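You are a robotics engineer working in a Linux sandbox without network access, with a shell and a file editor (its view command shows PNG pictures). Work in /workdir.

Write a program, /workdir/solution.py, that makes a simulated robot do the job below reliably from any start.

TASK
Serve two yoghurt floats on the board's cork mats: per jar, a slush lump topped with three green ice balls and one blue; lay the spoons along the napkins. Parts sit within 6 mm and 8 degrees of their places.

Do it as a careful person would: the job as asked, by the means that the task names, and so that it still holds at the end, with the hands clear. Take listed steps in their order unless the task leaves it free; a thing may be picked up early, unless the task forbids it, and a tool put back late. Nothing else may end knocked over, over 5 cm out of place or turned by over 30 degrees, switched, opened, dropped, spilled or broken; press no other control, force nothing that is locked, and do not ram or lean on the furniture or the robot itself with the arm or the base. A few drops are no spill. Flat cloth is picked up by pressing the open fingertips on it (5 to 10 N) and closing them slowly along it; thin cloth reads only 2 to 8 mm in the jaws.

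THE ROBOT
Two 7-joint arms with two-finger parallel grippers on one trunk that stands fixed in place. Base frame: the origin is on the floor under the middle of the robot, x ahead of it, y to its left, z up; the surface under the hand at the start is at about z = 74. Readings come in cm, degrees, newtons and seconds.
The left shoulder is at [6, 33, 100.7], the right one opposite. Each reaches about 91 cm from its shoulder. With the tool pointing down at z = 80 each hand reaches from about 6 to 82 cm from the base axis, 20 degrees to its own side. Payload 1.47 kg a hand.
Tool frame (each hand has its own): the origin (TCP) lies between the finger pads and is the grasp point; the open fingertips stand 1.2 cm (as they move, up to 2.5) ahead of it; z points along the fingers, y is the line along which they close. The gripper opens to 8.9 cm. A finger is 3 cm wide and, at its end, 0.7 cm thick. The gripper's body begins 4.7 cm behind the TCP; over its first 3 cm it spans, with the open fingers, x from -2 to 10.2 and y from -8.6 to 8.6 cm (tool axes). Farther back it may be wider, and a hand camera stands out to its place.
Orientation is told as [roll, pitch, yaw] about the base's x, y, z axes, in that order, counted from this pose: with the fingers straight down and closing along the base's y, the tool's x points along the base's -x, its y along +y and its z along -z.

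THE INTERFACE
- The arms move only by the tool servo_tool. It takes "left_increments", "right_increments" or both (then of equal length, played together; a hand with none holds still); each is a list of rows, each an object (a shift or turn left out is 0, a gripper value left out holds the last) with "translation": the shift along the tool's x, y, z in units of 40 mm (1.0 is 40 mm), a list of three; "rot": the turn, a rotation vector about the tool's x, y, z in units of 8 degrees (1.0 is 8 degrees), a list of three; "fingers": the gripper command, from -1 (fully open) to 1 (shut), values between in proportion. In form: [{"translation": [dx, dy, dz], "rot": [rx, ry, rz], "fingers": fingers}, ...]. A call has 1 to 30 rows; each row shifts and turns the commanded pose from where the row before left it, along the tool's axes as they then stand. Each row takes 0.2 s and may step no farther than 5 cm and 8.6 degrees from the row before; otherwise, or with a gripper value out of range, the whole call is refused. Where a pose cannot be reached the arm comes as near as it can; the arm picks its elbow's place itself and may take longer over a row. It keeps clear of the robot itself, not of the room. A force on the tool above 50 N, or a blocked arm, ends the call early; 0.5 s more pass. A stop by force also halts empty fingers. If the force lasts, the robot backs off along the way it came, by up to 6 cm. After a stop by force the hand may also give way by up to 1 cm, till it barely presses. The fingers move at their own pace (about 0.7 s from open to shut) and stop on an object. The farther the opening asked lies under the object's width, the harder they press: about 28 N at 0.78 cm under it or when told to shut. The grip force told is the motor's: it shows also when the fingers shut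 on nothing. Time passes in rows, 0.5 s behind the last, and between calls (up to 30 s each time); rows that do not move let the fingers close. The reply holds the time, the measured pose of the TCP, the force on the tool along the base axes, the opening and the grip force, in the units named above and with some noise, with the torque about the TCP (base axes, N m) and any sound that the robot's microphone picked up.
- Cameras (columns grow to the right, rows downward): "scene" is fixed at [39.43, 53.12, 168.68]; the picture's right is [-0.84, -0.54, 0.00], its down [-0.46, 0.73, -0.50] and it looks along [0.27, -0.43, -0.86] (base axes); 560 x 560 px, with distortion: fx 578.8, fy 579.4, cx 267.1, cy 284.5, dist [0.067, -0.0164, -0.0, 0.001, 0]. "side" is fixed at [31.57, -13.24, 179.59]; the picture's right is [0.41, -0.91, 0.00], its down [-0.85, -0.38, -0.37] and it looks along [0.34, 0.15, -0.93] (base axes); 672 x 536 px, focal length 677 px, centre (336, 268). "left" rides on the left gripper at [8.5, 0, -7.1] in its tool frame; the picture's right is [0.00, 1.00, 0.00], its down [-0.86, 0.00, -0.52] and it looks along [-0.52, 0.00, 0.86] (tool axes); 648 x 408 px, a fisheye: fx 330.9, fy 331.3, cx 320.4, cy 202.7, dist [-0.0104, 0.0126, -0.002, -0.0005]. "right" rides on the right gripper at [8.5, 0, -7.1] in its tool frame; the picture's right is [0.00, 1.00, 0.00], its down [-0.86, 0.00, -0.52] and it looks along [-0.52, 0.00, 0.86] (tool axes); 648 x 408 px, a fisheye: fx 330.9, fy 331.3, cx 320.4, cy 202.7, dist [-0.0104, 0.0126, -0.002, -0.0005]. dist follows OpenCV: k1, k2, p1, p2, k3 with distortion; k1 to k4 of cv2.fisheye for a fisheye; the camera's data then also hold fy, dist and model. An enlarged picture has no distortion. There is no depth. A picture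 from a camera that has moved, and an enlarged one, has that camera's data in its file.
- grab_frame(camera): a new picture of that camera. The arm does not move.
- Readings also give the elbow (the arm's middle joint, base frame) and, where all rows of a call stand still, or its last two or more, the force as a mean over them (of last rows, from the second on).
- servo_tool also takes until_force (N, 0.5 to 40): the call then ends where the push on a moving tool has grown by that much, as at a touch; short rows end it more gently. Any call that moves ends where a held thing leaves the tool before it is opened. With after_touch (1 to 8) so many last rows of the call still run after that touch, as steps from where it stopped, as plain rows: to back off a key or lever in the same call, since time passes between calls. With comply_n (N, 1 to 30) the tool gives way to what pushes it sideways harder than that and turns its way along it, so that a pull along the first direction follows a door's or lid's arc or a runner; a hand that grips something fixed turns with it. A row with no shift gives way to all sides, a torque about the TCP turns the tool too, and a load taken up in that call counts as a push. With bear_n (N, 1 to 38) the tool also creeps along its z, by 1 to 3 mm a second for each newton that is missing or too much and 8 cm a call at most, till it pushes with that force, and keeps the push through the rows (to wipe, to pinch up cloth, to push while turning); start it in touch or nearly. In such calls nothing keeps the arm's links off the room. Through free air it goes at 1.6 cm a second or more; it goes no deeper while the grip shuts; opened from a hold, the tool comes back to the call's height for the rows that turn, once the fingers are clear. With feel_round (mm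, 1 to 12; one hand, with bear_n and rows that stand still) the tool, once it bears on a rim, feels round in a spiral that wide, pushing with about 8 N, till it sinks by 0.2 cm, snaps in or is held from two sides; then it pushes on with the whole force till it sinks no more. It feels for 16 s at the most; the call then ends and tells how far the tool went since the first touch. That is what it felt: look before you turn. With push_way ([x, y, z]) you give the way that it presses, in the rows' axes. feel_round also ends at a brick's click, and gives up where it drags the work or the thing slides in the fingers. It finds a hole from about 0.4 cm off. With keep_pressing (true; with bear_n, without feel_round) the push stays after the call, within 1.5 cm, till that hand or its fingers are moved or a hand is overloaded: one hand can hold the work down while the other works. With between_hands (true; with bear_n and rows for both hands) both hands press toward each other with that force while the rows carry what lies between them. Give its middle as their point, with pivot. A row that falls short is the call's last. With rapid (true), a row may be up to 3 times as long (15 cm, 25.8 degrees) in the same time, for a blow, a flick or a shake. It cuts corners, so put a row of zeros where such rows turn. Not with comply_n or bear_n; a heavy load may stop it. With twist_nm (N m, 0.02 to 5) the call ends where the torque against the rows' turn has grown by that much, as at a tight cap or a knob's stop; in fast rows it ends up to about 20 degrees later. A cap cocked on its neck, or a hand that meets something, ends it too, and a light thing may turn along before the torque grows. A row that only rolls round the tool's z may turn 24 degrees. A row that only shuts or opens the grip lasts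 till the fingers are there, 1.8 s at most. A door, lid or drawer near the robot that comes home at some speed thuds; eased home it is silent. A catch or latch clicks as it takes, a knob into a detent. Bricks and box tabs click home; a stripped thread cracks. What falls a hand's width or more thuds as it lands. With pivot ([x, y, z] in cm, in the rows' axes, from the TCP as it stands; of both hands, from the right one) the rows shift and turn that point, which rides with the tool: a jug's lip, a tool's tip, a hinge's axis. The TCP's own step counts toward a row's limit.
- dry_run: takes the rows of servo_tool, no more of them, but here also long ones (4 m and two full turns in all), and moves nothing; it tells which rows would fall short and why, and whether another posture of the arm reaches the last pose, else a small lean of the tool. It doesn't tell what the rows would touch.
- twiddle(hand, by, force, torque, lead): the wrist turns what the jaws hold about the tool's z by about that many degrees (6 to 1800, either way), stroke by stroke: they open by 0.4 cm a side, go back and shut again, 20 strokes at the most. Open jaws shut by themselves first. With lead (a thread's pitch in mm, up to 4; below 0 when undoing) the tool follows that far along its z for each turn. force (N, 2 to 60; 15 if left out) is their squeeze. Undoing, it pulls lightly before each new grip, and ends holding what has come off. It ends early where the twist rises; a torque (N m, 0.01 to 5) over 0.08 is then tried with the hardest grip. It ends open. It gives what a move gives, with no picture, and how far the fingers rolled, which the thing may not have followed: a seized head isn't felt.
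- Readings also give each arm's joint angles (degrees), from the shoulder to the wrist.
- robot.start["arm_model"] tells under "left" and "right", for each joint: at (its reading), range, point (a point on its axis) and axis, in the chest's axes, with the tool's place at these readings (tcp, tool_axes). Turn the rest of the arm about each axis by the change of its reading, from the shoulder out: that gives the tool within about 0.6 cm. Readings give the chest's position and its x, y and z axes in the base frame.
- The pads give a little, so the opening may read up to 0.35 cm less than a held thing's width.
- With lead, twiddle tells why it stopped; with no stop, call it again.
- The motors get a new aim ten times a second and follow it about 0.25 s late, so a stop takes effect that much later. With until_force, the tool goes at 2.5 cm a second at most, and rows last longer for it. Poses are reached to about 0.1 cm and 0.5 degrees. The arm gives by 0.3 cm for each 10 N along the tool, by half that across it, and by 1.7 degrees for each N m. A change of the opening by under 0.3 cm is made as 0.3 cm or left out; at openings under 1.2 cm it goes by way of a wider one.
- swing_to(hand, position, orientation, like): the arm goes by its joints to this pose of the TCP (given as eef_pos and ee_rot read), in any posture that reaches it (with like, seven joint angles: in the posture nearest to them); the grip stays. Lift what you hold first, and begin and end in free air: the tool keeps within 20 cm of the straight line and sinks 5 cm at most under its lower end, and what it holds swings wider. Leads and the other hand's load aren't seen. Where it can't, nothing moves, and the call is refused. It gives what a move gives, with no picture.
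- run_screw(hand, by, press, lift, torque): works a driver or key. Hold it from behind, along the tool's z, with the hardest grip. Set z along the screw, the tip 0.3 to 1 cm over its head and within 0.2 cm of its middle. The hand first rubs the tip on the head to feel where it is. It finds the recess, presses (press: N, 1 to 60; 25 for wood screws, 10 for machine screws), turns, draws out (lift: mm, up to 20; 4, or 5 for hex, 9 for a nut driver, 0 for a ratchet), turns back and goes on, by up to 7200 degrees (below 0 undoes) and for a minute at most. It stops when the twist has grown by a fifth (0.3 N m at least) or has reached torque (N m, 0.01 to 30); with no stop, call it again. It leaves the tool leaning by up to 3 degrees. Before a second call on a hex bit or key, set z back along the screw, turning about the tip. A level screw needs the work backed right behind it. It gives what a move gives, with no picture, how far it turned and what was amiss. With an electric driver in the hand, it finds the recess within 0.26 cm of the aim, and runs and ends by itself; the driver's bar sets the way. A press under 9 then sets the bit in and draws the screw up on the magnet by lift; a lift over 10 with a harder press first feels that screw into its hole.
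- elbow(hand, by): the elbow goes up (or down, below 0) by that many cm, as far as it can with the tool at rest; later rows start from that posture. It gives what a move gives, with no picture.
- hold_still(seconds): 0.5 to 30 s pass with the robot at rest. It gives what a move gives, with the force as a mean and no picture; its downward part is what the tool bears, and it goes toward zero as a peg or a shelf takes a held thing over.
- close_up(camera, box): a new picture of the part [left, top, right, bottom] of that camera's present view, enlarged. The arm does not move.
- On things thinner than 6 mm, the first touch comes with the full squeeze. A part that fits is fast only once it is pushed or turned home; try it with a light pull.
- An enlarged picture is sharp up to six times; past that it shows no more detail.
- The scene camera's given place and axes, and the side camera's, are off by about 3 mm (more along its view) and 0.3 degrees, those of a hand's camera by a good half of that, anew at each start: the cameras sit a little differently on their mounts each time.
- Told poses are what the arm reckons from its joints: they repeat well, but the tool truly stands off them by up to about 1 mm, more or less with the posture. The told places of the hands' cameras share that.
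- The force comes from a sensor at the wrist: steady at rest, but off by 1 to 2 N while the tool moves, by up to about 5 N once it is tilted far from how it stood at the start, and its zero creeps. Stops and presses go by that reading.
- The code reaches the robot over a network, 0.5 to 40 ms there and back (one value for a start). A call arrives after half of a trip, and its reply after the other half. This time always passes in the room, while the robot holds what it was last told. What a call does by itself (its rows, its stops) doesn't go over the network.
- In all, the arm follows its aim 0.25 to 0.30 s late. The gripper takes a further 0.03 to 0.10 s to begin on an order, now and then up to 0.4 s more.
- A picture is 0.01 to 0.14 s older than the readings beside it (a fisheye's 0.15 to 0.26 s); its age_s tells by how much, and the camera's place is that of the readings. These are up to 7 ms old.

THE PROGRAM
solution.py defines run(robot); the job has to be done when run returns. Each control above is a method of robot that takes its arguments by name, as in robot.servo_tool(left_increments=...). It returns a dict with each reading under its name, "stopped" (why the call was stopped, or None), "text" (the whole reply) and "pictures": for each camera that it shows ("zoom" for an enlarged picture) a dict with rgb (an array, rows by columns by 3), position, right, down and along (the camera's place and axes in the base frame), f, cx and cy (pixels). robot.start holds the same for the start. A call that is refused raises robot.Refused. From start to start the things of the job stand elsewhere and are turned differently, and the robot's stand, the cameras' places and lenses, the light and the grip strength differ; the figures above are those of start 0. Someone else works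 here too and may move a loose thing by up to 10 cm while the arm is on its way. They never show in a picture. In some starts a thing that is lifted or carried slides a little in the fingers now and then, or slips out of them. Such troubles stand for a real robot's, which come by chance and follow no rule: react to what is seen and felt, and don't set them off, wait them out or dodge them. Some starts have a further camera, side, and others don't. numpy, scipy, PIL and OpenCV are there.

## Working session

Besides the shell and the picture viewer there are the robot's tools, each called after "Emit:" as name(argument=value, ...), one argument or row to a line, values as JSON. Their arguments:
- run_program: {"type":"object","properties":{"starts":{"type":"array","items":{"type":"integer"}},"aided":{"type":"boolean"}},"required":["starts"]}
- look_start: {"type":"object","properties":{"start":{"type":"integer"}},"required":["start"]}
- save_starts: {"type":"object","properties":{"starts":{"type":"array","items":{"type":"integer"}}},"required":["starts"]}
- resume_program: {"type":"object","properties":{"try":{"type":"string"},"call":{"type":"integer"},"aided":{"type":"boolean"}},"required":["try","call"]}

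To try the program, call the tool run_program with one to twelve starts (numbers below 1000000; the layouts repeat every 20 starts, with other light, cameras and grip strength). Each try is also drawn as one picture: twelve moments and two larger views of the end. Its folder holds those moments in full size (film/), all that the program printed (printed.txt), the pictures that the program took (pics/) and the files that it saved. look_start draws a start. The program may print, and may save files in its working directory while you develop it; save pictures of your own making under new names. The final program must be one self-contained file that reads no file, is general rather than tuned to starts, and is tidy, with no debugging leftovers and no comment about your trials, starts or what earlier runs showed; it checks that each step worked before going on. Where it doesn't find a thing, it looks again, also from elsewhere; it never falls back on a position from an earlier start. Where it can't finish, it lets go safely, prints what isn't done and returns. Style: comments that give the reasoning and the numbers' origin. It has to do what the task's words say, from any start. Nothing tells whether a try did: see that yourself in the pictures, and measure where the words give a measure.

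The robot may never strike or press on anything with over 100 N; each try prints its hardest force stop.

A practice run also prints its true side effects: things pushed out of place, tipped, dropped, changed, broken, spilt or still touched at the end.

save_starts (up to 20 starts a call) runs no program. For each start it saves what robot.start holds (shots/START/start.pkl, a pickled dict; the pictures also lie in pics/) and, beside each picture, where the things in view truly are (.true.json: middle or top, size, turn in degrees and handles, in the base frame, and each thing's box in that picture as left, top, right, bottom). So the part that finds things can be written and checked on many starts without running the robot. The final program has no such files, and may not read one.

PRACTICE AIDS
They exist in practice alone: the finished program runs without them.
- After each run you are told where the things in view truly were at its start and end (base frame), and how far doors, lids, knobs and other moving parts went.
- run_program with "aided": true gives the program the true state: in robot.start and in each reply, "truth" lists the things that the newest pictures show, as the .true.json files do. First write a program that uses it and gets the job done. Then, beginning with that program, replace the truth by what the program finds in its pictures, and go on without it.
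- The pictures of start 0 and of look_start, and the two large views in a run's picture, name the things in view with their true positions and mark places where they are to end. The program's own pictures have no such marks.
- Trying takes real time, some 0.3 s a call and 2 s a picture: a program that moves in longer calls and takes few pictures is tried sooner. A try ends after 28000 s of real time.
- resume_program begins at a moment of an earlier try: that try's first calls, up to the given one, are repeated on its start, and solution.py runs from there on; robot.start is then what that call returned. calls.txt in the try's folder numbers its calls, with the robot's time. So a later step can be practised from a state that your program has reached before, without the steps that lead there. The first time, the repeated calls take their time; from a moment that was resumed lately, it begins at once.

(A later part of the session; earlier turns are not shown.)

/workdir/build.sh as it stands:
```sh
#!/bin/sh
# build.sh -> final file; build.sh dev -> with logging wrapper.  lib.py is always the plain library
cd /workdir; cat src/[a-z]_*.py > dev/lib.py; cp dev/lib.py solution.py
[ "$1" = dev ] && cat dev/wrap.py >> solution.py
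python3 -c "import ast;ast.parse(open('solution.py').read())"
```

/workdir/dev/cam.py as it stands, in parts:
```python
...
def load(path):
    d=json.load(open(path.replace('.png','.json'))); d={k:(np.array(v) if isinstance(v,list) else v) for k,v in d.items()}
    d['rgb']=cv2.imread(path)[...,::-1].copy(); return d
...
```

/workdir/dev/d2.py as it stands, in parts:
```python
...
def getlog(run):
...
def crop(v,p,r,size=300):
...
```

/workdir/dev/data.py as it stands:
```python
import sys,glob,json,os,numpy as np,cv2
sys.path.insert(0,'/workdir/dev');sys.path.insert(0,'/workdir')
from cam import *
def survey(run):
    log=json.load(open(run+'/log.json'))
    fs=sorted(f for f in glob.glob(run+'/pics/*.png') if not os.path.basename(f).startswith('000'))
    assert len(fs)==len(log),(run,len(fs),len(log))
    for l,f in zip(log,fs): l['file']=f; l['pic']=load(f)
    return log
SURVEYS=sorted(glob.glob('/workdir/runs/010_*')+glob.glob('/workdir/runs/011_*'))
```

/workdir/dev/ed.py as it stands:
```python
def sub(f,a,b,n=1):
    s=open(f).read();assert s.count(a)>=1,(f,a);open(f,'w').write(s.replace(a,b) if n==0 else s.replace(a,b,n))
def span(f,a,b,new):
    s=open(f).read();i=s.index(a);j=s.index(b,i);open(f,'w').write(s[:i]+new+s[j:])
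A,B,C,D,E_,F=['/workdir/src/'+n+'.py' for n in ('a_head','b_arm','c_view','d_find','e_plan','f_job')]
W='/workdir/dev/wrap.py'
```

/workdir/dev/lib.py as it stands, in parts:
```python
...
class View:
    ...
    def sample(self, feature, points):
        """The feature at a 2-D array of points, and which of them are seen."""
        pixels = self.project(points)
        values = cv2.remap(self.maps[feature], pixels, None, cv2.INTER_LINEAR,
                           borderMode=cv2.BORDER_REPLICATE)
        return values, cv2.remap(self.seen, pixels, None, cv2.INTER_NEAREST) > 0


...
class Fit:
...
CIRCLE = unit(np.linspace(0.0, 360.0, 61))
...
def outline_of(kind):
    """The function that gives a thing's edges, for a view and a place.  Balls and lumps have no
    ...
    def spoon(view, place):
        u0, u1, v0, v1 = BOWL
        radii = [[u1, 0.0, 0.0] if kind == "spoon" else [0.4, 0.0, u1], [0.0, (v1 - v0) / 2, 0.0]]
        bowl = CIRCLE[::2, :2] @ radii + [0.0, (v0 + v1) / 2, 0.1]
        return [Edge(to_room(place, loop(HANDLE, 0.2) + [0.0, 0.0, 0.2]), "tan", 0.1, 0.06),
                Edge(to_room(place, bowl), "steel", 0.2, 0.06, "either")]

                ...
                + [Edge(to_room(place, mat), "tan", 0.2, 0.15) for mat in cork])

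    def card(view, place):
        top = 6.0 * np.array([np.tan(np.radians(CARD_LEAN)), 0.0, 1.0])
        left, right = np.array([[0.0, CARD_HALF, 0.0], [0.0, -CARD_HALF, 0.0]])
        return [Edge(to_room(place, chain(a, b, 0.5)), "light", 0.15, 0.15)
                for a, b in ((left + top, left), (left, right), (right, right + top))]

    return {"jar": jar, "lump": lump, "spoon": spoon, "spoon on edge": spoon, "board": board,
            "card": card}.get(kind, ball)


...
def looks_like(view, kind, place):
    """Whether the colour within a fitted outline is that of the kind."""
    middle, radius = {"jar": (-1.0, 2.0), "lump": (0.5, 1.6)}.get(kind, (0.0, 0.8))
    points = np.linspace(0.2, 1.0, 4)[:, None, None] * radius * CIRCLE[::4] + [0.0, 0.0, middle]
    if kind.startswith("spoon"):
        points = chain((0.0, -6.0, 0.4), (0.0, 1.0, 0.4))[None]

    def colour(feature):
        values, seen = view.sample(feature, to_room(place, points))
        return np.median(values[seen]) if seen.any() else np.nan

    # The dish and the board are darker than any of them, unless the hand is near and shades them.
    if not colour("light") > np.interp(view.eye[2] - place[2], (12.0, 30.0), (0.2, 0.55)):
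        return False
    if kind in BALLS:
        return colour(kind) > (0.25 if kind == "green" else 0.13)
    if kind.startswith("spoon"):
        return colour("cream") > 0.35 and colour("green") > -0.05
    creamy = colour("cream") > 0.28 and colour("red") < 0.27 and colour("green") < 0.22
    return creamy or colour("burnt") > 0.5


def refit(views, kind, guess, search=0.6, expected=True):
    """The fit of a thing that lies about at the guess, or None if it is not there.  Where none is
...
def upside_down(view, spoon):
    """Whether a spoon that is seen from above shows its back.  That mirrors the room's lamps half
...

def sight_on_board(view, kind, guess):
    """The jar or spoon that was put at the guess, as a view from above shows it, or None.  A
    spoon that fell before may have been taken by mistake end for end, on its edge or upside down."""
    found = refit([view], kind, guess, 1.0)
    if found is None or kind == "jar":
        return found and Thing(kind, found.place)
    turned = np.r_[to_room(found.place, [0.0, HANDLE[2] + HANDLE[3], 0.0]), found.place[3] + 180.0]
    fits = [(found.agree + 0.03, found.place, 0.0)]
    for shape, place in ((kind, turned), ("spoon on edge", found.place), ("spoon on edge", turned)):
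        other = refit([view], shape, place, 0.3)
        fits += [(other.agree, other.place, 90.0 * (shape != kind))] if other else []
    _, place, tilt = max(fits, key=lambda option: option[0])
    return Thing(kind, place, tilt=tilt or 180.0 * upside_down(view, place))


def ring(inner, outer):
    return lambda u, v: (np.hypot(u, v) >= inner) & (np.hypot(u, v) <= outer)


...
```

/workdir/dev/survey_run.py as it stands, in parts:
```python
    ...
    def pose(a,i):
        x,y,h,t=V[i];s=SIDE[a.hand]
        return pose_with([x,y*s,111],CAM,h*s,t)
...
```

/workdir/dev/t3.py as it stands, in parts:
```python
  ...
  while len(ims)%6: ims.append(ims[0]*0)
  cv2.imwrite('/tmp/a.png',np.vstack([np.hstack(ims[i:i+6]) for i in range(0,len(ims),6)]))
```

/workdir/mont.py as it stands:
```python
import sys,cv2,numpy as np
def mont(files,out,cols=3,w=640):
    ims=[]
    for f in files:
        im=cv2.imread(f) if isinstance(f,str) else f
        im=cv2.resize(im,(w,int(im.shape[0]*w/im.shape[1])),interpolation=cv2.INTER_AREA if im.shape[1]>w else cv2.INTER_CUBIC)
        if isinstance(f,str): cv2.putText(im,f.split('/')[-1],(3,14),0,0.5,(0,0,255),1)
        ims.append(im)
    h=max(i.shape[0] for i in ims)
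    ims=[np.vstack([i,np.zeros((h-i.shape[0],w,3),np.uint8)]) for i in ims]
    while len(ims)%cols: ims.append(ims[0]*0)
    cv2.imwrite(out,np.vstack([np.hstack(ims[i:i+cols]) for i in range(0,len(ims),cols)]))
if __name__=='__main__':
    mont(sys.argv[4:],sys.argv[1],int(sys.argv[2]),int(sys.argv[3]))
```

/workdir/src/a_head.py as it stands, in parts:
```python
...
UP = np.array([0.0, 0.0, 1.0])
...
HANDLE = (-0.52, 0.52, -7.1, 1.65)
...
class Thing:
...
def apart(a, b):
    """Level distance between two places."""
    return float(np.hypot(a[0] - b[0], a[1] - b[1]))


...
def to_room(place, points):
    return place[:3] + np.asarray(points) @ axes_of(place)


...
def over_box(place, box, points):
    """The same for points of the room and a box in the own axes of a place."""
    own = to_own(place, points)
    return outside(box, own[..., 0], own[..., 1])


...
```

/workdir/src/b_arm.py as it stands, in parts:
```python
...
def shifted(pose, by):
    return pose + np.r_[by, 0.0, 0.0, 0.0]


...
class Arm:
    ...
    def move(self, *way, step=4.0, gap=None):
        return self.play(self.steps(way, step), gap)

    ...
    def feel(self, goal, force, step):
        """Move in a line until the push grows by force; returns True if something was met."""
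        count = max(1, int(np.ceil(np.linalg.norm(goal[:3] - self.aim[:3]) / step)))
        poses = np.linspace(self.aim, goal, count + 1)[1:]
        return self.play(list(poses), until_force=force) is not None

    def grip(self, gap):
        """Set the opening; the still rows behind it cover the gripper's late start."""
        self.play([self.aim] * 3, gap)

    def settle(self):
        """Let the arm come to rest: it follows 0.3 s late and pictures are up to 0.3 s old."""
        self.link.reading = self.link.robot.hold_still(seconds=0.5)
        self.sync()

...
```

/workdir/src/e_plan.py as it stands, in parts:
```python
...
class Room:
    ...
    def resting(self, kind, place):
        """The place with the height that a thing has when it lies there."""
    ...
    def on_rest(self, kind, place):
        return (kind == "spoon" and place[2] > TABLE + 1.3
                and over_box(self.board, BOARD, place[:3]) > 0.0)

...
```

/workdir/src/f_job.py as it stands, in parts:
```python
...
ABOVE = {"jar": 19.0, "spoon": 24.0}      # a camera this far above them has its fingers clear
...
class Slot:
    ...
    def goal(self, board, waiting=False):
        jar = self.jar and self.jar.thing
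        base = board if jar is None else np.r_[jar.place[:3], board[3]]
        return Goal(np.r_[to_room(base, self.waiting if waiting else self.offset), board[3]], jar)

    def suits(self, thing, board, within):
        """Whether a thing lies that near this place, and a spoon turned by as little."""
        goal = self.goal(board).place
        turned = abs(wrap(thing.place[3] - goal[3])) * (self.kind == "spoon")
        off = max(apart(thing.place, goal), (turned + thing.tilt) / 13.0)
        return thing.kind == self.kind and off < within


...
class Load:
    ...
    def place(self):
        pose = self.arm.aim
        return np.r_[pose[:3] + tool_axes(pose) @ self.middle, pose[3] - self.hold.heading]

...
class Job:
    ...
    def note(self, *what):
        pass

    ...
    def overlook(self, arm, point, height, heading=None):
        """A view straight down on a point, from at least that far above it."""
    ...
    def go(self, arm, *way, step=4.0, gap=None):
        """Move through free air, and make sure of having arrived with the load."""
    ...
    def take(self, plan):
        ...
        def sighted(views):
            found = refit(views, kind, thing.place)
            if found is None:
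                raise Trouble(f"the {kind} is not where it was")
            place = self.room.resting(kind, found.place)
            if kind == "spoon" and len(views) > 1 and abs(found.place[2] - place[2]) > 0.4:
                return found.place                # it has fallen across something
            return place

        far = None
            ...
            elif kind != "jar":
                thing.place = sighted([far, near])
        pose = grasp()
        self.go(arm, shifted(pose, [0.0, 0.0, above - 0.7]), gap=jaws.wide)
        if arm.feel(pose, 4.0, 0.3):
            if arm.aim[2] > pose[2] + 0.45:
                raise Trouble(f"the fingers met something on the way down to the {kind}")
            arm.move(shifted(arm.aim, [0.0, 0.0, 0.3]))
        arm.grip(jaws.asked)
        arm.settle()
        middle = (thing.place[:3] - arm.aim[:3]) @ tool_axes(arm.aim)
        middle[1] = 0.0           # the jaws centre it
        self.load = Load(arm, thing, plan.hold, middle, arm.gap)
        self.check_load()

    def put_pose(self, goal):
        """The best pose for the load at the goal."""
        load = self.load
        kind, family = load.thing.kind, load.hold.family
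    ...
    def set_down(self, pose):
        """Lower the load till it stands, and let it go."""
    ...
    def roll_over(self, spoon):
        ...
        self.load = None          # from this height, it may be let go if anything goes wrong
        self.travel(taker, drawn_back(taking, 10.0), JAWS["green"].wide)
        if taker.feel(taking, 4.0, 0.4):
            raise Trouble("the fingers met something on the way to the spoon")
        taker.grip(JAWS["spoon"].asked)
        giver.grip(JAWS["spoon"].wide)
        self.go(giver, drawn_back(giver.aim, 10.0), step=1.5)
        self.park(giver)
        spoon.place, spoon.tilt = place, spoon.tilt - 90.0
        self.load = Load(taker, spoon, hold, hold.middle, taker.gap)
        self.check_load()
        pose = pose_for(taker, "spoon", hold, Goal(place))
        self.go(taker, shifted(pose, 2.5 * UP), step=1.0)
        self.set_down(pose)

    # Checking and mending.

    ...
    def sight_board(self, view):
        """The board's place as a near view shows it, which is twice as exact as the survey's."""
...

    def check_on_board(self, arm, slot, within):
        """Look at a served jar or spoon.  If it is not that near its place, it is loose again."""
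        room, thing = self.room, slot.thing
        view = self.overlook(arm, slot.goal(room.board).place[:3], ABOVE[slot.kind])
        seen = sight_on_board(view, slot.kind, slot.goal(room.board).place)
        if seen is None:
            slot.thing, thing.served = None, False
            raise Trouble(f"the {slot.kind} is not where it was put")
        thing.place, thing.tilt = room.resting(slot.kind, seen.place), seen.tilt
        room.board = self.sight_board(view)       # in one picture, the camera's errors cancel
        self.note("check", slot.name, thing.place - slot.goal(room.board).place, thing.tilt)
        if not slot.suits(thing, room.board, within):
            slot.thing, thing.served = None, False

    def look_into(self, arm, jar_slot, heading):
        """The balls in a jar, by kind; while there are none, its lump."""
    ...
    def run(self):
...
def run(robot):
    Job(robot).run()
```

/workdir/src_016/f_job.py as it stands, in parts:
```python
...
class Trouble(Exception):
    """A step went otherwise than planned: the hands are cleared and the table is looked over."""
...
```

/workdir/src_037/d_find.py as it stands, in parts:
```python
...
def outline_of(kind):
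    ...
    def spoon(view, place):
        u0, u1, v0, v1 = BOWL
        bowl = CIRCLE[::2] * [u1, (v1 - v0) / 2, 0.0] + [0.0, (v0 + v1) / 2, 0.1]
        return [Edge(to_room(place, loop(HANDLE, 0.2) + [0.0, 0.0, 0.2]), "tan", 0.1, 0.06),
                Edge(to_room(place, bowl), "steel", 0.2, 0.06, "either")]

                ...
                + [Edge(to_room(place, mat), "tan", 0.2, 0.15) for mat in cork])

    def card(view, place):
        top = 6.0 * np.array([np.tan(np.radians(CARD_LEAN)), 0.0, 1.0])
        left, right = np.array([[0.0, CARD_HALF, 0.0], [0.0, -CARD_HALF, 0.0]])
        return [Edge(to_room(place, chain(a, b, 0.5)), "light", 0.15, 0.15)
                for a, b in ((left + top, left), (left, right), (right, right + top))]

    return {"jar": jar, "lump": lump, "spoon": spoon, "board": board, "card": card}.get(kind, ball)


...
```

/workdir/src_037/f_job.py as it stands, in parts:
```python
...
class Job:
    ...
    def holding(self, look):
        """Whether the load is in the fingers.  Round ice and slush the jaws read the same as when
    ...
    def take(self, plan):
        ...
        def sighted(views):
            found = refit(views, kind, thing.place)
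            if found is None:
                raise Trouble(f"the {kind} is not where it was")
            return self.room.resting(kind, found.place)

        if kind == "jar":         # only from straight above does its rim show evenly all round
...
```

```bash
cd /workdir; cut -c1-170 runs/043_start27/notes.txt | grep -v "clear\|release"; python3 - <<'E'
import json
l=json.load(open('/workdir/runs/043_start27/log.json'))
print([t for k in l[-3:] for t in k['truth'] if t['name']=='float spoon'])
E
```

```text
[8 t201] survey [ 58.03  10.04  75.68 270.09] [0, 0, 0, 0, 1]
[8 t201] plan spoon 1 right [ 71.54 -14.19  74.5  262.36] (-2.8, 90.0, 0.0, 0.0) 90.0 0.0 -2.83
[9 t216] board [-0.02 -0.03  0.02 -0.16] 0.99 1.0
TROUBLE the fingers met something on the way down to the spoon
[19 t260] survey [ 58.03  10.04  75.68 270.08] [0, 0, 0, 0, 1]
[19 t260] plan spoon 1 right [ 71.53 -14.21  74.5  262.22] (-2.8, 90.0, 24.0, 0.0) 90.0 24.0 -2.33
[20 t274] board [-0.01 -0.03  0.02 -0.15] 0.99 1.0
TROUBLE the fingers met something on the way down to the spoon
[30 t318] survey [ 58.03  10.04  75.68 270.08] [0, 0, 0, 0, 1]
[30 t318] plan spoon 1 right [ 71.49 -14.21  74.5  262.28] (-5.4, 90.0, 24.0, 0.0) 90.0 24.0 -3.82
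[31 t332] board [-0.02 -0.    0.02 -0.18] 0.99 1.0
TROUBLE the fingers met something on the way down to the spoon
[41 t374] survey [ 58.04  10.03  75.68 270.07] [0, 0, 0, 0, 1]
[41 t374] plan spoon 1 left [ 71.53 -14.22  74.5  262.2 ] (-2.8, 90.0, 24.0, 0.0) 90.0 24.0 -0.13
[42 t386] board [-0.06  0.03  0.01  0.06] 0.99 1.0
TROUBLE the fingers met something on the way down to the spoon
[52 t430] survey [ 58.04  10.03  75.68 270.06] [0, 0, 0, 0, 1]
[52 t430] plan spoon 1 right [ 70.63 -11.6   74.5  269.8 ] (-5.4, 90.0, 32.0, 0.0) 90.0 32.0 -1.23
[53 t446] board [-0.02 -0.03  0.01 -0.1 ] 0.99 0.87
TROUBLE the fingers met something on the way down to the spoon
[63 t492] survey [ 58.03  10.03  75.69 270.07] [0, 0, 0, 0, 1]
[63 t492] plan spoon 1 right [ 71.64 -14.25  74.5  262.03] (-5.4, 90.0, 32.0, 0.0) 90.0 32.0 -2.09
[64 t506] board [-0.02  0.04  0.02 -0.17] 0.98 0.92
TROUBLE the fingers met something on the way down to the spoon
[74 t551] survey [ 58.03  10.03  75.68 270.06] [0, 0, 0, 0, 2]
[74 t551] plan spoon 1 right [ 68.   -14.11  74.5   82.41] (-2.8, 270.0, 8.0, 0.0) 270.0 8.0 -10.14
   swing right [ 32. -48. 100.   0.   0.   0.] [11.0, -42.3, -31.9, 141.7, -21.3, 76.8, -8.9]
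[76 t582] took [ 68.14 -13.77  74.94  82.03] [-2.81  0.    2.05] 1.12 27.9
[76 t598] down True [ 0.02  0.05  0.43  0.2   0.4  -0.  ]
[76 t601] plan spoon 1 left [  38.04    6.05   74.91 -239.8 ] (-2.8, 90.0, 0.0, 0.0) 90.0 0.0 -1.33
[77 t612] board [-0.05  0.03  0.01  0.09] 0.95 1.0
TROUBLE the spoon is not where it was
[87 t654] survey [ 58.03  10.03  75.68 270.06] [0, 0, 0, 0, 2]
[87 t654] plan spoon 1 right [ 70.61 -11.47  74.5  270.04] (-2.8, 90.0, 0.0, 0.0) 90.0 0.0 -1.32
[88 t668] board [-0.02 -0.02  0.02 -0.13] 0.98 1.0
[90 t682] took [ 70.59 -11.45  74.5  270.07] [2.78 0.   2.18] 1.08 28.4
[91 t689] board [-0.12  0.02  0.01 -0.13] 0.52 0.81
[91 t699] down True [ 0.02  0.03  0.01  0.07  0.1  -0.1 ]
[92 t706] board [0.01 0.   0.01 0.05] 0.94 1.0
[92 t706] check spoon 1 [-0.07  0.02 -0.01  0.09] 180.0
[94 t727] took [ 58.07  13.05  76.2  270.14] [2.71 0.   2.14] 1.08 28.2
[94 t740] down True [-0.02 -0.01 -0.07  0.    0.3  -0.  ]
[96 t761] took [  31.94  -15.01   74.5  -269.96] [-0.29  0.    2.12] 1.12 28.1
   swing left [ 32.  48. 100.   0.   0.   0.] [-128.7, 71.4, 130.9, 137.2, -46.9, 100.9, 19.8]
[96 t796] down True [ 0.    0.01  0.82  0.3   0.   -0.1 ]
[98 t814] took [  31.93  -15.98   74.5  -262.91] [-2.91  0.    2.09] 1.08 27.3
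[98 t826] down True [ 0.05  0.03  0.01 -0.2   0.2  -0.  ]
[100 t851] took [  32.07  -15.     74.5  -270.08] [-0.25  0.    2.19] 1.12 28.1
   swing left [ 32.  48. 100.   0.   0.   0.] [-154.2, 50.5, 138.9, 140.8, -30.8, 82.8, 1.2]
[100 t889] down True [-0.04 -0.    0.62  0.3  -0.4  -0.  ]
[100 t892] plan spoon 1 right [ 41.13   7.85  74.5  300.08] (-2.8, 90.0, 0.0, 0.0) 90.0 0.0 -1.01
[101 t898] board [-0.02  0.01  0.02 -0.07] 0.96 1.0
[103 t912] took [ 41.11   7.78  74.5  299.9 ] [2.81 0.   2.09] 1.08 28.1
[104 t917] board [-0.04  0.04  0.02  0.02] 0.77 0.81
[104 t928] down True [ 0.    0.05  0.03  0.29 -0.1  -0.3 ]
[105 t935] board [ 0.   -0.01  0.01  0.01] 0.94 1.0
[105 t935] check spoon 1 [-0.13  0.04 -0.04  0.2 ] 180.0
   swing right [ 32. -48. 100.   0.   0.   0.] [9.9, -42.6, -31.1, 142.0, -20.9, 77.0, -9.0]
[107 t959] took [ 58.08  13.07  76.2  270.22] [2.77 0.   2.13] 1.12 28.0
[107 t974] down True [ 0.03  0.    0.    0.1  -0.1   0.1 ]
[109 t992] took [ 38.15   9.01  74.5  -89.94] [0.2  0.   2.18] 1.08 27.6
   swing left [ 32.  48. 100.   0.   0.   0.] [-150.8, 53.3, 137.0, 140.9, -33.3, 84.4, 3.8]
[109 t1031] down True [ 0.07  0.06  0.66  0.    0.1  -0.1 ]
   swing right [ 32. -48. 100.   0.   0.   0.] [20.4, -47.2, -37.9, 141.3, -27.3, 80.2, -2.7]
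[111 t1058] took [ 37.94  10.57  74.5  -87.76] [2.81 0.   2.1 ] 1.08 28.2
[111 t1068] down True [ 0.05  0.    0.01  0.    0.1  -0.  ]
[113 t1091] took [ 38.28   9.03  74.97 -89.82] [0.14 0.   2.16] 1.08 28.2
   swing left [ 32.  48. 100.   0.   0.   0.] [-153.1, 51.2, 138.4, 140.6, -31.2, 83.5, 1.9]
[113 t1124] down True [ 0.05  0.01  0.64  0.2   0.2  -0.  ]
[113 t1127] plan spoon 1 left [ 38.12   9.03  75.17 -89.8 ] (-2.8, 90.0, 0.0, 0.0) 90.0 0.0 -0.26
   swing right [ 32. -48. 100.   0.   0.   0.] [20.3, -47.5, -37.8, 141.3, -27.4, 80.7, -2.5]
[114 t1140] board [-0.01  0.06  0.    0.18] 0.91 1.0
[116 t1154] took [ 37.44   9.03  74.5  -88.89] [2.8  0.   2.13] 1.0 28.0
[117 t1160] board [ 0.   -0.03  0.02  0.06] 0.76 0.8
[117 t1167] down True [-0.06 -0.   -0.01 -0.2   0.1  -0.3 ]
[118 t1174] board [ 0.04 -0.03  0.    0.03] 0.9 1.0
[118 t1174] check spoon 1 [ 0.17 -0.01 -0.05 -0.31] 90.0
[120 t1194] took [ 57.88  13.07  75.64 270.04] [2.8  0.   2.94] 1.0 27.8
[120 t1208] down True [-0.01 -0.02 -0.59  0.3   0.1   0.1 ]
TROUBLE there is no room to turn a spoon over
[128 t1255] survey [ 58.05  10.03  75.69 270.08] [0, 0, 0, 0, 2]
[128 t1255] plan spoon 1 left [ 38.14   8.86  74.5  -89.94] (-2.8, 90.0, 0.0, 0.0) 90.0 0.0 -1.28
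[129 t1266] board [-0.04  0.03  0.01  0.04] 0.94 1.0
[131 t1279] took [ 38.25   8.96  74.5  -89.84] [2.8 0.  2.1] 1.0 27.6
[132 t1285] board [-0.01 -0.02  0.01  0.03] 0.77 0.81
[132 t1290] down True [ 0.05 -0.02  0.02 -0.22 -0.1   0.3 ]
[133 t1297] board [-0.01  0.02  0.01 -0.  ] 0.92 1.0
[133 t1297] check spoon 1 [ 0.17 -0.03 -0.   -0.33] 90.0
TROUBLE the fingers met something on the way down to the spoon
[143 t1341] survey [ 58.03  10.03  75.68 270.07] [0, 0, 0, 0, 2]
[143 t1341] plan spoon 1 left [ 60.99  13.09  76.2  270.06] (-2.8, 90.0, 0.0, 0.0) 90.0 0.0 -1.29
[144 t1351] board [-0.02 -0.01  0.01  0.04] 0.92 1.0
TROUBLE the spoon is not where it was
[153 t1386] survey [ 58.03  10.03  75.69 270.06] [0, 0, 0, 0, 2]
   swing right [ 32. -48. 100.   0.   0.   0.] [1.7, -39.1, -25.2, 141.8, -15.9, 75.1, -14.5]
[154 t1398] board [-0.02 -0.    0.01  0.06] 0.92 1.0
[154 t1398] check spoon 1 [ 0.17 -0.03 -0.   -0.33] 90.0
[156 t1418] took [ 58.09  13.01  76.2  269.94] [2.75 0.   2.85] 1.0 28.1
[156 t1429] down True [ 0.09 -0.04  0.03 -0.1   0.    0.1 ]
[158 t1453] took [ 37.95   8.97  74.5  -89.74] [0.17 0.   2.17] 1.0 28.0
[158 t1490] down True [ 0.04 -0.03 -0.11  0.1   0.1  -0.1 ]
[158 t1493] plan spoon 1 left [ 31.91 -13.77  74.5   86.92] (-2.8, 90.0, 0.0, 0.0) 90.0 0.0 -1.7
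   swing right [ 32. -48. 100.   0.   0.   0.] [21.0, -48.3, -38.3, 141.7, -28.0, 80.7, -1.8]
[159 t1506] board [ 0.01 -0.02  0.01  0.  ] 0.94 1.0
[161 t1525] took [ 31.86 -13.67  74.5   87.22] [2.82 0.   2.14] 1.12 27.8
[162 t1533] board [-0.03 -0.02  0.02 -0.02] 0.76 0.8
[162 t1544] down True [ 0.01  0.    0.01 -0.12  0.1  -0.1 ]
[163 t1551] board [-0.02  0.02  0.01 -0.03] 0.89 1.0
[163 t1551] check spoon 1 [-0.14 -0.01 -0.03 -0.01] 0.0
[163 t1551] plan spoon 2 left [ 38.13   8.94  74.44 -90.  ] (-2.8, 90.0, 0.0, 0.0) 90.0 0.0 -1.77
[164 t1560] board [-0.   -0.02  0.01 -0.04] 0.87 1.0
[166 t1574] took [ 38.49   8.89  74.5  -90.11] [2.77 0.   2.15] 1.08 28.1
[167 t1580] board [-0.02  0.    0.01  0.03] 0.82 0.62
[167 t1584] down True [ 0.03 -0.01  0.02  0.35  0.    0.3 ]
[168 t1592] board [0.02 0.02 0.01 0.  ] 0.85 1.0
[168 t1592] check spoon 2 [-0.07 -0.01 -0.04  0.24] 180.0
[170 t1613] took [ 58.17  -2.96  76.2  270.27] [2.79 0.   2.12] 1.08 27.9
[170 t1629] down True [ 0.05 -0.11 -0.03 -0.4   0.   -0.  ]
[172 t1652] took [ 38.11   8.87  74.94 -90.32] [0.19 0.   2.09] 1.08 27.6
[172 t1682] down True [ 0.04  0.01  0.77  0.1   0.2  -0.2 ]
   swing right [ 32. -48. 100.   0.   0.   0.] [21.2, -47.4, -38.6, 141.1, -27.7, 80.5, -2.1]
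[174 t1710] took [ 37.83   9.79  74.5  -82.73] [2.77 0.   2.14] 1.08 28.2
[174 t1718] down True [-0.03  0.03 -0.    0.3   0.1  -0.1 ]
[176 t1736] took [ 38.17   9.06  74.93 -89.54] [0.21 0.   2.15] 1.12 27.4
   swing left [ 32.  48. 100.   0.   0.   0.] [-153.3, 49.9, 138.4, 140.3, -30.8, 82.8, 1.0]
[176 t1772] down True [ 0.01 -0.    0.62  0.    0.2   0.1 ]
[176 t1775] plan spoon 2 left [ 38.     9.04  75.15 -89.7 ] (-2.8, 90.0, 0.0, 0.0) 90.0 0.0 -0.32
   swing right [ 32. -48. 100.   0.   0.   0.] [21.3, -47.2, -38.1, 140.6, -27.5, 81.2, -1.8]
[177 t1788] board [-0.01  0.01  0.    0.03] 0.86 1.0
[179 t1802] took [ 37.48   9.09  74.5  -90.25] [2.82 0.   2.2 ] 1.0 27.8
[180 t1808] board [-0.02 -0.03  0.    0.04] 0.81 0.62
[180 t1814] down True [ 0.11 -0.03  0.05  0.02 -0.3  -0.1 ]
[181 t1821] board [-0.01 -0.    0.    0.03] 0.86 1.0
[181 t1821] check spoon 2 [ 0.25 -0.04 -0.05 -0.17] 90.0
[183 t1844] took [ 58.07  -2.95  76.2  270.2 ] [2.74 0.   2.15] 1.0 28.2
[183 t1854] down True [ 0.    0.01  0.04  0.1  -0.2   0.1 ]
[185 t1872] took [ 37.98   9.    74.5  -89.75] [0.18 0.   2.09] 1.0 27.5
   swing left [ 32.  48. 100.   0.   0.   0.] [-144.6, 57.6, 134.5, 139.9, -37.1, 88.2, 8.0]
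[185 t1912] down True [ 0.01 -0.02 -0.01 -0.3  -0.2   0.3 ]
[185 t1915] plan spoon 2 left [ 38.     8.98  74.5  -90.2 ] (-2.8, 90.0, 0.0, 0.0) 90.0 0.0 -0.83
   swing right [ 32. -48. 100.   0.   0.   0.] [20.7, -47.5, -38.0, 141.1, -27.3, 80.5, -2.4]
[186 t1929] board [0.03 0.01 0.   0.02] 0.88 1.0
[188 t1942] took [ 38.47   8.97  74.5  -90.25] [2.75 0.   2.12] 1.08 27.3
[189 t1948] board [-0.01 -0.01  0.   -0.04] 0.8 0.62
[189 t1957] down True [ 0.05  0.01 -0.01 -0.03  0.2  -0.  ]
[190 t1964] board [ 0.01 -0.02 -0.   -0.01] 0.84 1.0
[190 t1964] check spoon 2 [ 0.04  0.02 -0.05  0.18] 180.0
[192 t1985] took [ 58.29  -2.91  76.2  270.32] [2.79 0.   2.14] 1.08 27.6
[192 t1995] down True [-0.03 -0.01 -0.   -0.2   0.   -0.  ]
[194 t2013] took [ 38.08   8.99  74.95 -90.18] [0.2  0.   2.16] 1.08 28.8
   swing left [ 32.  48. 100.   0.   0.   0.] [-145.0, 57.4, 135.0, 140.0, -36.8, 88.1, 8.0]
[194 t2048] down True [ 0.03  0.05  0.62  0.    0.4  -0.  ]
   swing right [ 32. -48. 100.   0.   0.   0.] [20.5, -46.3, -38.1, 140.6, -27.0, 80.5, -2.8]
[196 t2075] took [ 37.61   8.86  74.5  -89.41] [2.7  0.   2.19] 1.0 27.7
[196 t2085] down True [ 0.02  0.02 -0.04  0.4   0.5  -0.  ]
[198 t2109] took [ 37.96   9.05  74.5  -89.62] [0.11 0.   2.2 ] 1.0 27.9
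   swing left [ 32.  48. 100.   0.   0.   0.] [-154.5, 51.1, 138.7, 141.3, -30.9, 82.5, 1.2]
[198 t2145] down True [-0.06  0.09  0.    0.2   0.1  -0.1 ]
[198 t2148] plan spoon 2 left [ 37.98   9.14  74.5  -89.4 ] (-2.8, 90.0, 0.0, 0.0) 90.0 0.0 -0.84
   swing right [ 32. -48. 100.   0.   0.   0.] [19.9, -46.6, -38.1, 141.3, -26.9, 79.9, -3.1]
[199 t2161] board [-0.02 -0.01  0.   -0.01] 0.87 1.0
[201 t2175] took [ 38.08   9.1   74.5  -89.44] [2.85 0.   2.12] 1.08 28.3
[202 t2181] board [-0.04 -0.01  0.    0.05] 0.81 0.62
[202 t2190] down True [-0.05 -0.02  0.02 -0.    0.2   0.2 ]
[203 t2197] board [-0.02  0.01  0.   -0.03] 0.84 1.0
[203 t2197] check spoon 2 [-0.07 -0.02 -0.05  0.17] 0.0
[204 t2206] board [ 0.01  0.05 -0.    0.06] 0.86 1.0
[204 t2206] check spoon 1 [-0.13 -0.04 -0.05 -0.04] 0.0
   swing left [ 32.  48. 100.   0.   0.   0.] [-137.9, 63.3, 132.5, 138.8, -41.4, 93.1, 12.7]
[205 t2218] board [ 0.03 -0.11 -0.01 -0.22] 0.84 1.0
[205 t2218] check spoon 2 [-0.1  -0.   -0.04  0.24] 0.0
[{'name': 'float spoon', 'centre': [58.0, -3.0, 76.2], 'size': [2.5, 14.2, 1.0], 'yaw': -90.0, 'tilt': 0, 'foot_top_z': [75.7, 76.7]}, {'name': 'float spoon', 'centre': [58.0, 13.0, 76.2], 'size': [2.5, 14.2, 1.0], 'yaw': -90.0, 'tilt': 0, 'foot_top_z': [75.7, 76.7]}, {'name': 'float spoon', 'centre': [58.0, -3.0, 76.2], 'size': [2.5, 14.2, 1.0], 'yaw': -90.0, 'tilt': 0, 'foot_top_z': [75.7, 76.7]}, {'name': 'float spoon', 'centre': [58.0, 13.0, 76.2], 'size': [2.5, 14.2, 1.0], 'yaw': -90.0, 'tilt': 0, 'foot_top_z': [75.7, 76.7]}, {'name': 'float spoon', 'centre': [58.0, -3.0, 76.2], 'size': [2.5, 14.2, 1.0], 'yaw': -90.0, 'tilt': 0, 'foot_top_z': [75.7, 76.7]}, {'name': 'float spoon', 'centre': [58.0, 13.0, 76.2], 'size': [2.5, 14.2, 1.0], 'yaw': -90.0, 'tilt': 0, 'foot_top_z': [75.7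, 76.7]}]
```

View /workdir/runs/043_start27/film.png

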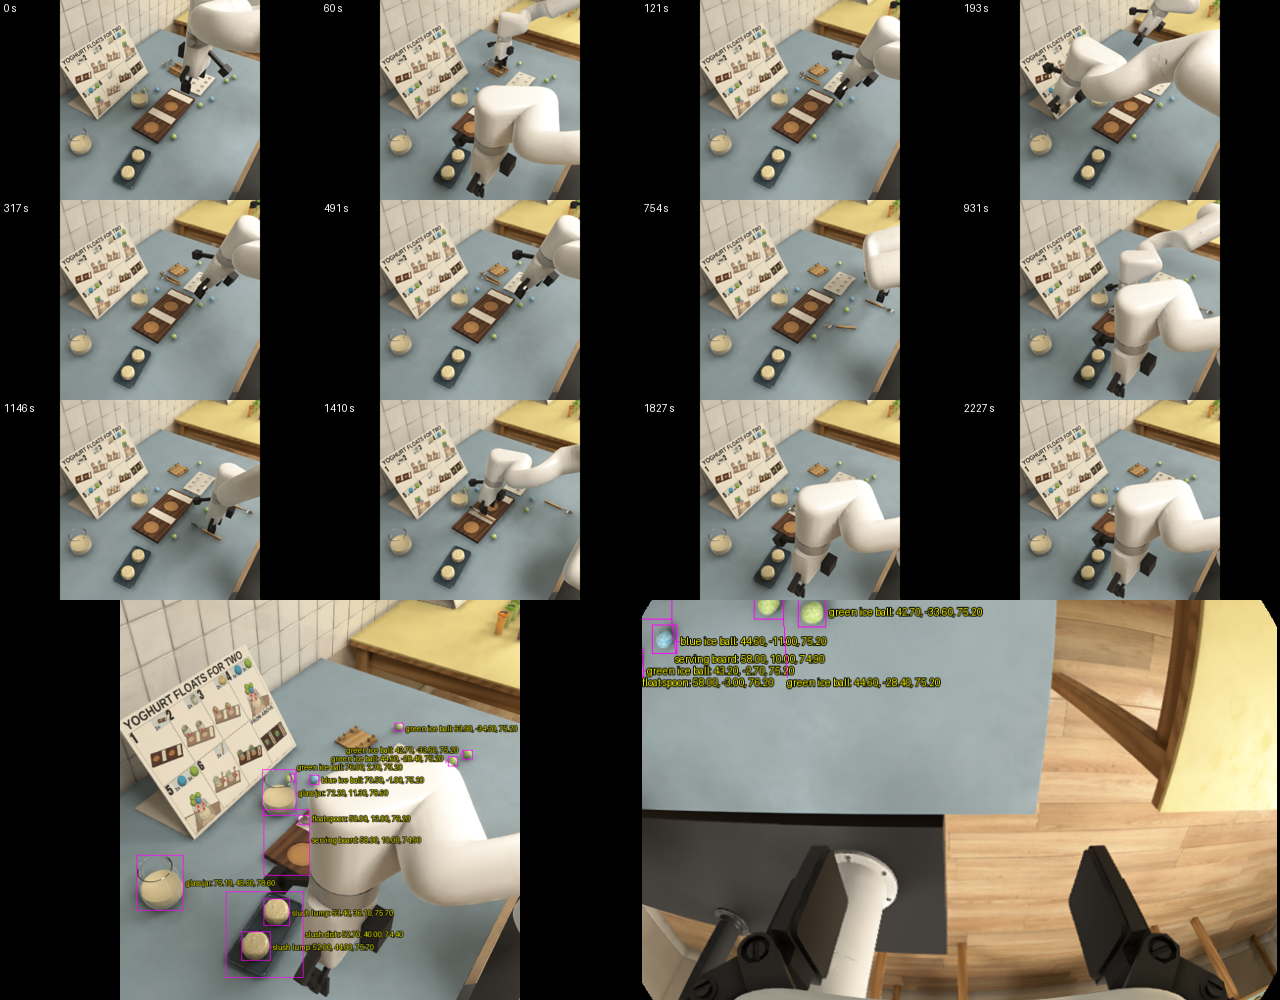

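```bash
cd /workdir; python3 - <<'E'
import sys;sys.path.insert(0,'dev')
from ed import *
sub(F,"""            place = self.room.resting(kind, found.place)
            if kind == "spoon" and len(views) > 1 and abs(found.place[2] - place[2]) > 0.4:
                return found.place                # it has fallen across something
            return place
""","""            return self.room.resting(kind, found.place)
""")
sub(F,"""        arm.grip(jaws.asked)
        arm.settle()
        middle =""","""        arm.grip(jaws.asked)
        if self.room.on_rest(kind, thing.place) and arm.gap < jaws.holding[0]:
            # It has fallen beside the forks, onto the rest's foot or the table.
            arm.grip(jaws.wide)
            arm.feel(shifted(pose, -2.0 * UP), 3.0, 0.15)
            arm.move(shifted(arm.aim, 0.2 * UP))
            thing.place[2] += arm.aim[2] - pose[2]
            arm.grip(jaws.asked)
        arm.settle()
        middle =""")
sub(D,"def sight_on_board(","def sight_put(")
sub(D,"found = refit([view], kind, guess, 1.0)\n    if found is None or kind","found = refit([view], kind, guess, 1.0 if kind == \"jar\" else 1.6)\n    if found is None or kind")
sub(D,"""    fits = [(found.agree + 0.03, found.place, 0.0)]""","""    fits = [(found.agree * found.cover + 0.03, found.place, 0.0)]""")
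sub(D,"fits += [(other.agree, other.place,","fits += [(other.agree * other.cover, other.place,")
span(F,"        view = self.overlook(arm, slot.goal(room.board).place[:3], ABOVE[slot.kind])\n        seen","        room.board = self.sight_board(view)       # in one",'''        slot.thing, thing.served = None, False
        view = self.look_at_put(arm, thing, slot.goal(room.board).place)
''')
sub(F,"""        if not slot.suits(thing, room.board, within):
            slot.thing, thing.served = None, False
""","""        if slot.suits(thing, room.board, within):
            slot.thing, thing.served = thing, True
""")
sub(F,"    def check_on_board(",'''    def look_at_put(self, arm, thing, place):
        """See how a jar or spoon lies that was put at a place; returns the view."""
        view = self.overlook(arm, place[:3], ABOVE[thing.kind])
        seen = sight_put(view, thing.kind, place)
        if seen is None:
            raise Trouble(f"the {thing.kind} is not where it was put")
        thing.place, thing.tilt = self.room.resting(thing.kind, seen.place), seen.tilt
        return view

    def check_on_board(''')
sub(F,"        spoon.place, spoon.tilt = place, spoon.tilt - 90.0\n","")
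sub(F,"""        self.go(taker, shifted(pose, 2.5 * UP), step=1.0)
        self.set_down(pose)
""","""        self.go(taker, shifted(pose, 2.5 * UP), step=1.0)
        self.set_down(pose)
        self.look_at_put(taker, spoon, place)     # from its edge it mostly falls right side up
""")
E
sed -n '/def check_on_board/,/def look_into/p' src/f_job.py
```

```text
    def check_on_board(self, arm, slot, within):
        """Look at a served jar or spoon.  If it is not that near its place, it is loose again."""
        room, thing = self.room, slot.thing
        slot.thing, thing.served = None, False
        view = self.look_at_put(arm, thing, slot.goal(room.board).place)
        room.board = self.sight_board(view)       # in one picture, the camera's errors cancel
        self.note("check", slot.name, thing.place - slot.goal(room.board).place, thing.tilt)
        if slot.suits(thing, room.board, within):
            slot.thing, thing.served = thing, True

    def look_into(self, arm, jar_slot, heading):
```

```bash
cd /workdir; python3 - <<'E'
import sys;sys.path.insert(0,'dev')
from ed import *
span(F,"    def look_at_put(","    def look_into(",'''    def look_at_put(self, arm, thing, place):
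        """See how a jar or spoon lies that was put at a place; returns the view."""
        view = self.overlook(arm, place[:3], ABOVE[thing.kind])
        seen = sight_put(view, thing.kind, place)
        if seen is None:
            self.disown(thing)
            raise Trouble(f"the {thing.kind} is not where it was put")
        thing.place, thing.tilt = self.room.resting(thing.kind, seen.place), seen.tilt
        return view

    def disown(self, thing):
        """Count a jar or spoon as loose again."""
        thing.served = False
        for slot in self.slots:
            if slot.thing is thing:
                slot.thing = None

    def check_on_board(self, arm, slot, within):
        """Look at a served jar or spoon.  If it is not that near its place, it is loose again."""
        room, thing = self.room, slot.thing
        view = self.look_at_put(arm, thing, slot.goal(room.board).place)
        room.board = self.sight_board(view)       # in one picture, the camera's errors cancel
        self.note("check", slot.name, thing.place - slot.goal(room.board).place, thing.tilt)
        if not slot.suits(thing, room.board, within):
            self.disown(thing)

''')
E
./build.sh dev; cd dev; cat > t8.py <<'E'
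from d2 import *
from multiprocessing import Pool
def one(run):
    out=[]
    try: log=getlog(run)
    except Exception: return out
    for l in log:
        if 'check_on_board' in l['by'] and l.get('truth'):
            T=[t for t in l['truth'] if t['name']=='float spoon']
            if not T: continue
            v=view(l)
            for t in T:
                if S.apart(v.eye,t['centre'])<1.5 and l['pose'][2]>88:
                    g=np.r_[t['centre'][:2],76.2,l['board'][3]]
                    if S.over_box(np.array(l['board']),S.BOARD,g[:3])>0: continue
                    r=[]
                    for rev in (0,1):
                        gg=np.r_[S.to_room(g,[0,-5.45,0]),g[3]+180] if rev else g
                        f=S.sight_put(v,'spoon',gg)
                        r.append(None if f is None else (f.tilt,round(S.apart(f.place,g),1)))
                    ok=r[0] and abs(r[0][0]-t['tilt'])<20 and r[0][1]<.35
                    out.append((bool(ok),bool(r[1] and r[1][1]<.4),run[-12:],t['tilt'],r))
    return out
if __name__=='__main__':
    R=sum(Pool(2).map(one,sorted(glob.glob('/workdir/runs/0[234]*'))),[])
    print(len(R),sum(r[0] for r in R),sum(r[1] for r in R))
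    for r in R:
        if not(r[0] and r[1]) or r[3]>20: print(r)
E
python3 t8.py
```

```text
92 89 90
(False, True, '037_start106', 0, [(90.0, 0.2), (90.0, 0.2)])
(False, False, '037_start169', 180, [(np.float64(180.0), 0.4), (np.float64(180.0), 0.4)])
(False, False, '037_start169', 180, [(np.float64(180.0), 0.4), (np.float64(180.0), 0.4)])
(True, True, '/043_start27', 180, [(np.float64(180.0), 0.1), (np.float64(180.0), 0.1)])
(True, True, '/043_start27', 180, [(np.float64(180.0), 0.0), (np.float64(180.0), 0.0)])
(True, True, '/043_start27', 90, [(90.0, 0.0), (90.0, 0.0)])
(True, True, '/043_start27', 90, [(90.0, 0.1), (90.0, 0.1)])
(True, True, '/043_start27', 90, [(90.0, 0.0), (90.0, 0.0)])
(True, True, '/043_start27', 180, [(np.float64(180.0), 0.1), (np.float64(180.0), 0.1)])
(True, True, '/043_start27', 90, [(90.0, 0.0), (90.0, 0.0)])
(True, True, '/043_start27', 180, [(np.float64(180.0), 0.0), (np.float64(180.0), 0.0)])
```

```bash
cd /workdir/dev; cat > t9.py <<'E'
from d2 import *
ims=[]
for run in ('037_start106','037_start421','037_start358','043_start27'):
    log=getlog(run)
    for l in log:
        if 'check_on_board' in l['by'] and l['pose'][2]>88:
            v=view(l)
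            for t in l['truth']:
                if t['name']=='float spoon' and S.apart(v.eye,t['centre'])<1.5:
                    g=np.r_[t['centre'][:2],76.2,l['board'][3]]
                    f=S.refit([v],'spoon',g);e=S.refit([v],'spoon on edge',f.place,.3)
                    im,dr=crop(v,S.to_room(g,[0,4.5,0]),3.2,200);dr(S.outline_of('spoon')(v,f.place))
                    cv2.putText(im,f"{run[-3:]} t{t['tilt']} {f.agree:.2f} {e.agree if e else 0:.2f}",(3,14),0,.5,(255,0,0),1);ims.append(im)
ims=ims[:24]
while len(ims)%6: ims.append(ims[0]*0)
cv2.imwrite('/tmp/a.png',np.vstack([np.hstack(ims[i:i+6]) for i in range(0,len(ims),6)]))
E
python3 t9.py
```

```text
(no output)
```

View /tmp/a.png

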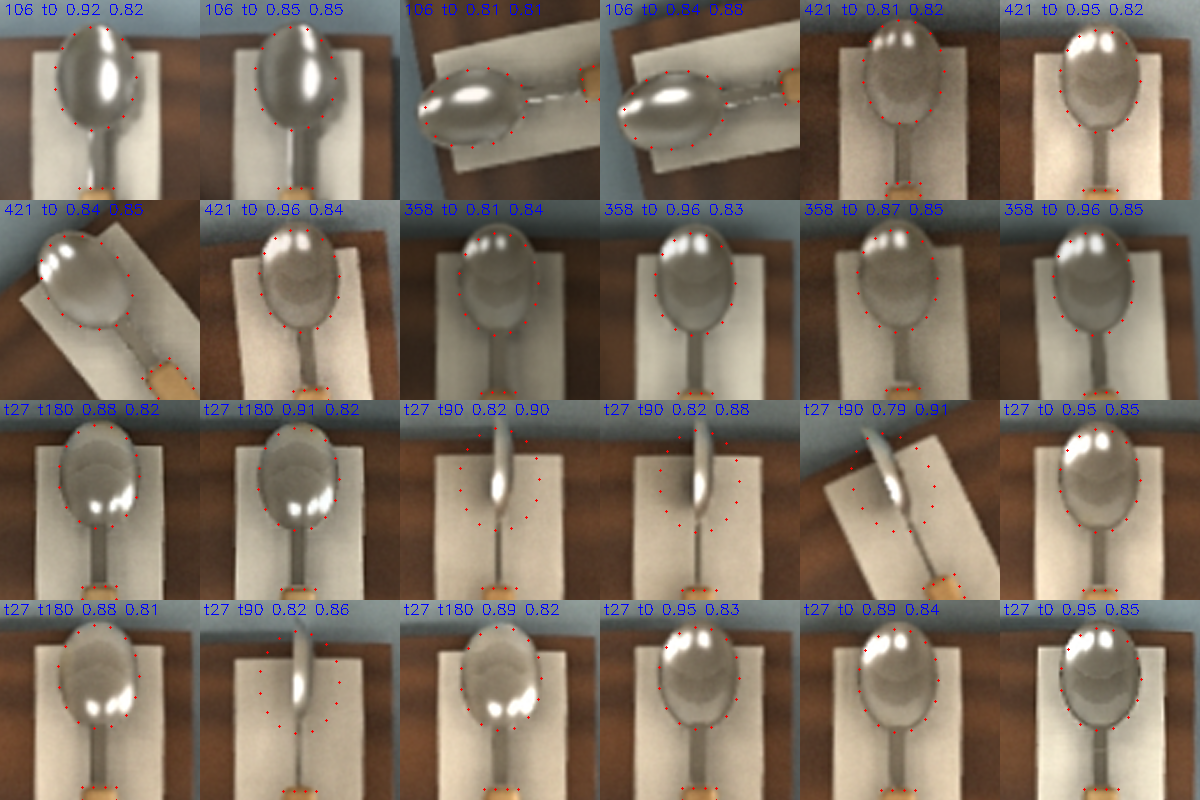

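```bash
cd /workdir; python3 - <<'E'
import sys;sys.path.insert(0,'dev')
from ed import *
span(D,"def sight_put(","def ring(",'''def bowl_width(view, spoon):
    """How wide a strip stands out from the ground where the spoon's bowl should be: 2 cm or more
    if that lies flat, under 1.2 if it stands on its edge."""
    us, vs = np.arange(-1.65, 1.7, 0.1), np.arange(4.3, 6.0, 0.2)
    points = to_room(spoon, np.stack(np.broadcast_arrays(us, vs[:, None], 0.1), -1))
    (light, seen), (cream, _) = (view.sample(feature, points) for feature in ("light", "cream"))
    shades = np.array([np.log(light + 0.05), cream])
    ground = np.linspace(shades[..., 0], shades[..., -1], len(us), axis=-1)
    return 0.1 * (np.median(np.abs(shades - ground).sum(0) * seen, 0) > THR).sum()
THR = 0.12

def sight_put(view, kind, guess):
    """The jar or spoon that was put at the guess, as a view from above shows it, or None.  A
    spoon that fell before may have been taken end for end, on its edge or upside down."""
    found = refit([view], kind, guess, 1.0 if kind == "jar" else 1.6)
    if found is None or kind == "jar":
        return found and Thing(kind, found.place)
    place, width = found.place, bowl_width(view, found.place)
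    turned = np.r_[to_room(place, [0.0, HANDLE[2] + HANDLE[3], 0.0]), place[3] + 180.0]
    if width < 0.25 or width < 1.5 < bowl_width(view, turned):
        place, width = turned, bowl_width(view, turned)
    return Thing(kind, place, tilt=90.0 if width < 1.5 else 180.0 * upside_down(view, place))


''')
sub(D,"radii = [[u1, 0.0, 0.0] if kind == \"spoon\" else [0.4, 0.0, u1], [0.0, (v1 - v0) / 2, 0.0]]\n        bowl = CIRCLE[::2, :2] @ radii + [0.0, (v0 + v1) / 2, 0.1]","bowl = CIRCLE[::2] * [u1, (v1 - v0) / 2, 0.0] + [0.0, (v0 + v1) / 2, 0.1]")
sub(D,'''    return {"jar": jar, "lump": lump, "spoon": spoon, "spoon on edge": spoon, "board": board,
            "card": card}.get(kind, ball)''','''    return {"jar": jar, "lump": lump, "spoon": spoon, "board": board, "card": card}.get(kind, ball)''')
sub(D,'kind.startswith("spoon")','kind == "spoon"',0)
E
./build.sh dev; cd dev; cat > t8.py <<'E'
from d2 import *
from multiprocessing import Pool
def one(run):
    out=[]
    try: log=getlog(run)
    except Exception: return out
    for l in log:
        if ('check_on_board' in l['by'] or '038' in run and 'overlook' in l['by']) and l.get('truth'):
            T=[t for t in l['truth'] if t['name']=='float spoon']
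            if not T: continue
            v=view(l)
            for t in T:
                if S.apart(v.eye,t['centre'])<1.5 and l['pose'][2]>84:
                    g=np.r_[t['centre'],t['yaw']+180*(t['tilt']>120)]
                    if t['tilt']==90: g[3]=l['board'][3] if '038' not in run else 270
                    f=S.refit([v],'spoon',g,1.6)
                    if f is None: out.append((run[-11:],t['tilt'],None));continue
                    p=f.place;q=np.r_[S.to_room(p,[0,-5.45,0]),p[3]+180];w=[]
                    for S.THR in (.06,.09,.12,.16): w.append((S.bowl_width(v,p),S.bowl_width(v,q)))
                    out.append((run[-11:],t['tilt'],np.array(w)))
    return out
if __name__=='__main__':
    R=sum(Pool(2).map(one,sorted(glob.glob('/workdir/runs/0[234]*'))),[])
    print([r[:2] for r in R if r[2] is None]);R=[r for r in R if r[2] is not None]
    for tab in (0,1):
      for name,ok in (('flat',lambda t:t<20 or t>150),('edge',lambda t:20<=t<=150)):
        W=np.array([r[2] for r in R if ok(r[1]) and ('038' in r[0])==tab]);print('table' if tab else 'napkin',name,len(W))
        for k in range(4): print('   ',np.sort(W[:,k,0])[:6],np.sort(W[:,k,0])[-3:],'turned',np.sort(W[:,k,1])[-5:])
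E
python3 t8.py
```

```text
[]
napkin flat 88
    [2.6 2.6 2.7 2.7 2.7 2.7] [3. 3. 3.] turned [0.  0.  0.  0.  2.8]
    [2.3 2.4 2.4 2.5 2.5 2.5] [2.9 2.9 2.9] turned [0.  0.  0.  0.  2.4]
    [1.3 1.9 1.9 2.1 2.3 2.3] [2.8 2.9 2.9] turned [0. 0. 0. 0. 2.]
    [0.3 1.  1.4 1.4 1.5 1.8] [2.7 2.8 2.9] turned [0.  0.  0.  0.  1.8]
napkin edge 4
    [2.3 2.3 2.4 2.4] [2.3 2.4 2.4] turned [0. 0. 0. 0.]
    [2.1 2.1 2.1 2.2] [2.1 2.1 2.2] turned [0. 0. 0. 0.]
    [1.8 1.8 1.8 1.9] [1.8 1.8 1.9] turned [0. 0. 0. 0.]
    [1.5 1.5 1.6 1.7] [1.5 1.6 1.7] turned [0. 0. 0. 0.]
table flat 21
    [2.6 2.7 2.7 2.7 2.7 2.7] [3.  3.1 3.1] turned [1.9 2.1 2.6 2.8 3. ]
    [2.5 2.6 2.6 2.6 2.6 2.7] [3. 3. 3.] turned [1.2 1.7 2.4 2.7 2.7]
    [2.5 2.5 2.5 2.6 2.6 2.6] [2.7 2.9 2.9] turned [1.2 1.5 2.3 2.4 2.5]
    [2.4 2.4 2.4 2.5 2.5 2.5] [2.6 2.6 2.6] turned [0.8 0.9 2.1 2.1 2.2]
table edge 3
    [2.2 2.5 2.8] [2.2 2.5 2.8] turned [0.  0.8 2.2]
    [1.6 2.1 2.6] [1.6 2.1 2.6] turned [0.  0.8 1.4]
    [1.2 1.8 2.3] [1.2 1.8 2.3] turned [0.  0.  0.6]
    [0.7 1.5 2. ] [0.7 1.5 2. ] turned [0.  0.  0.6]
```

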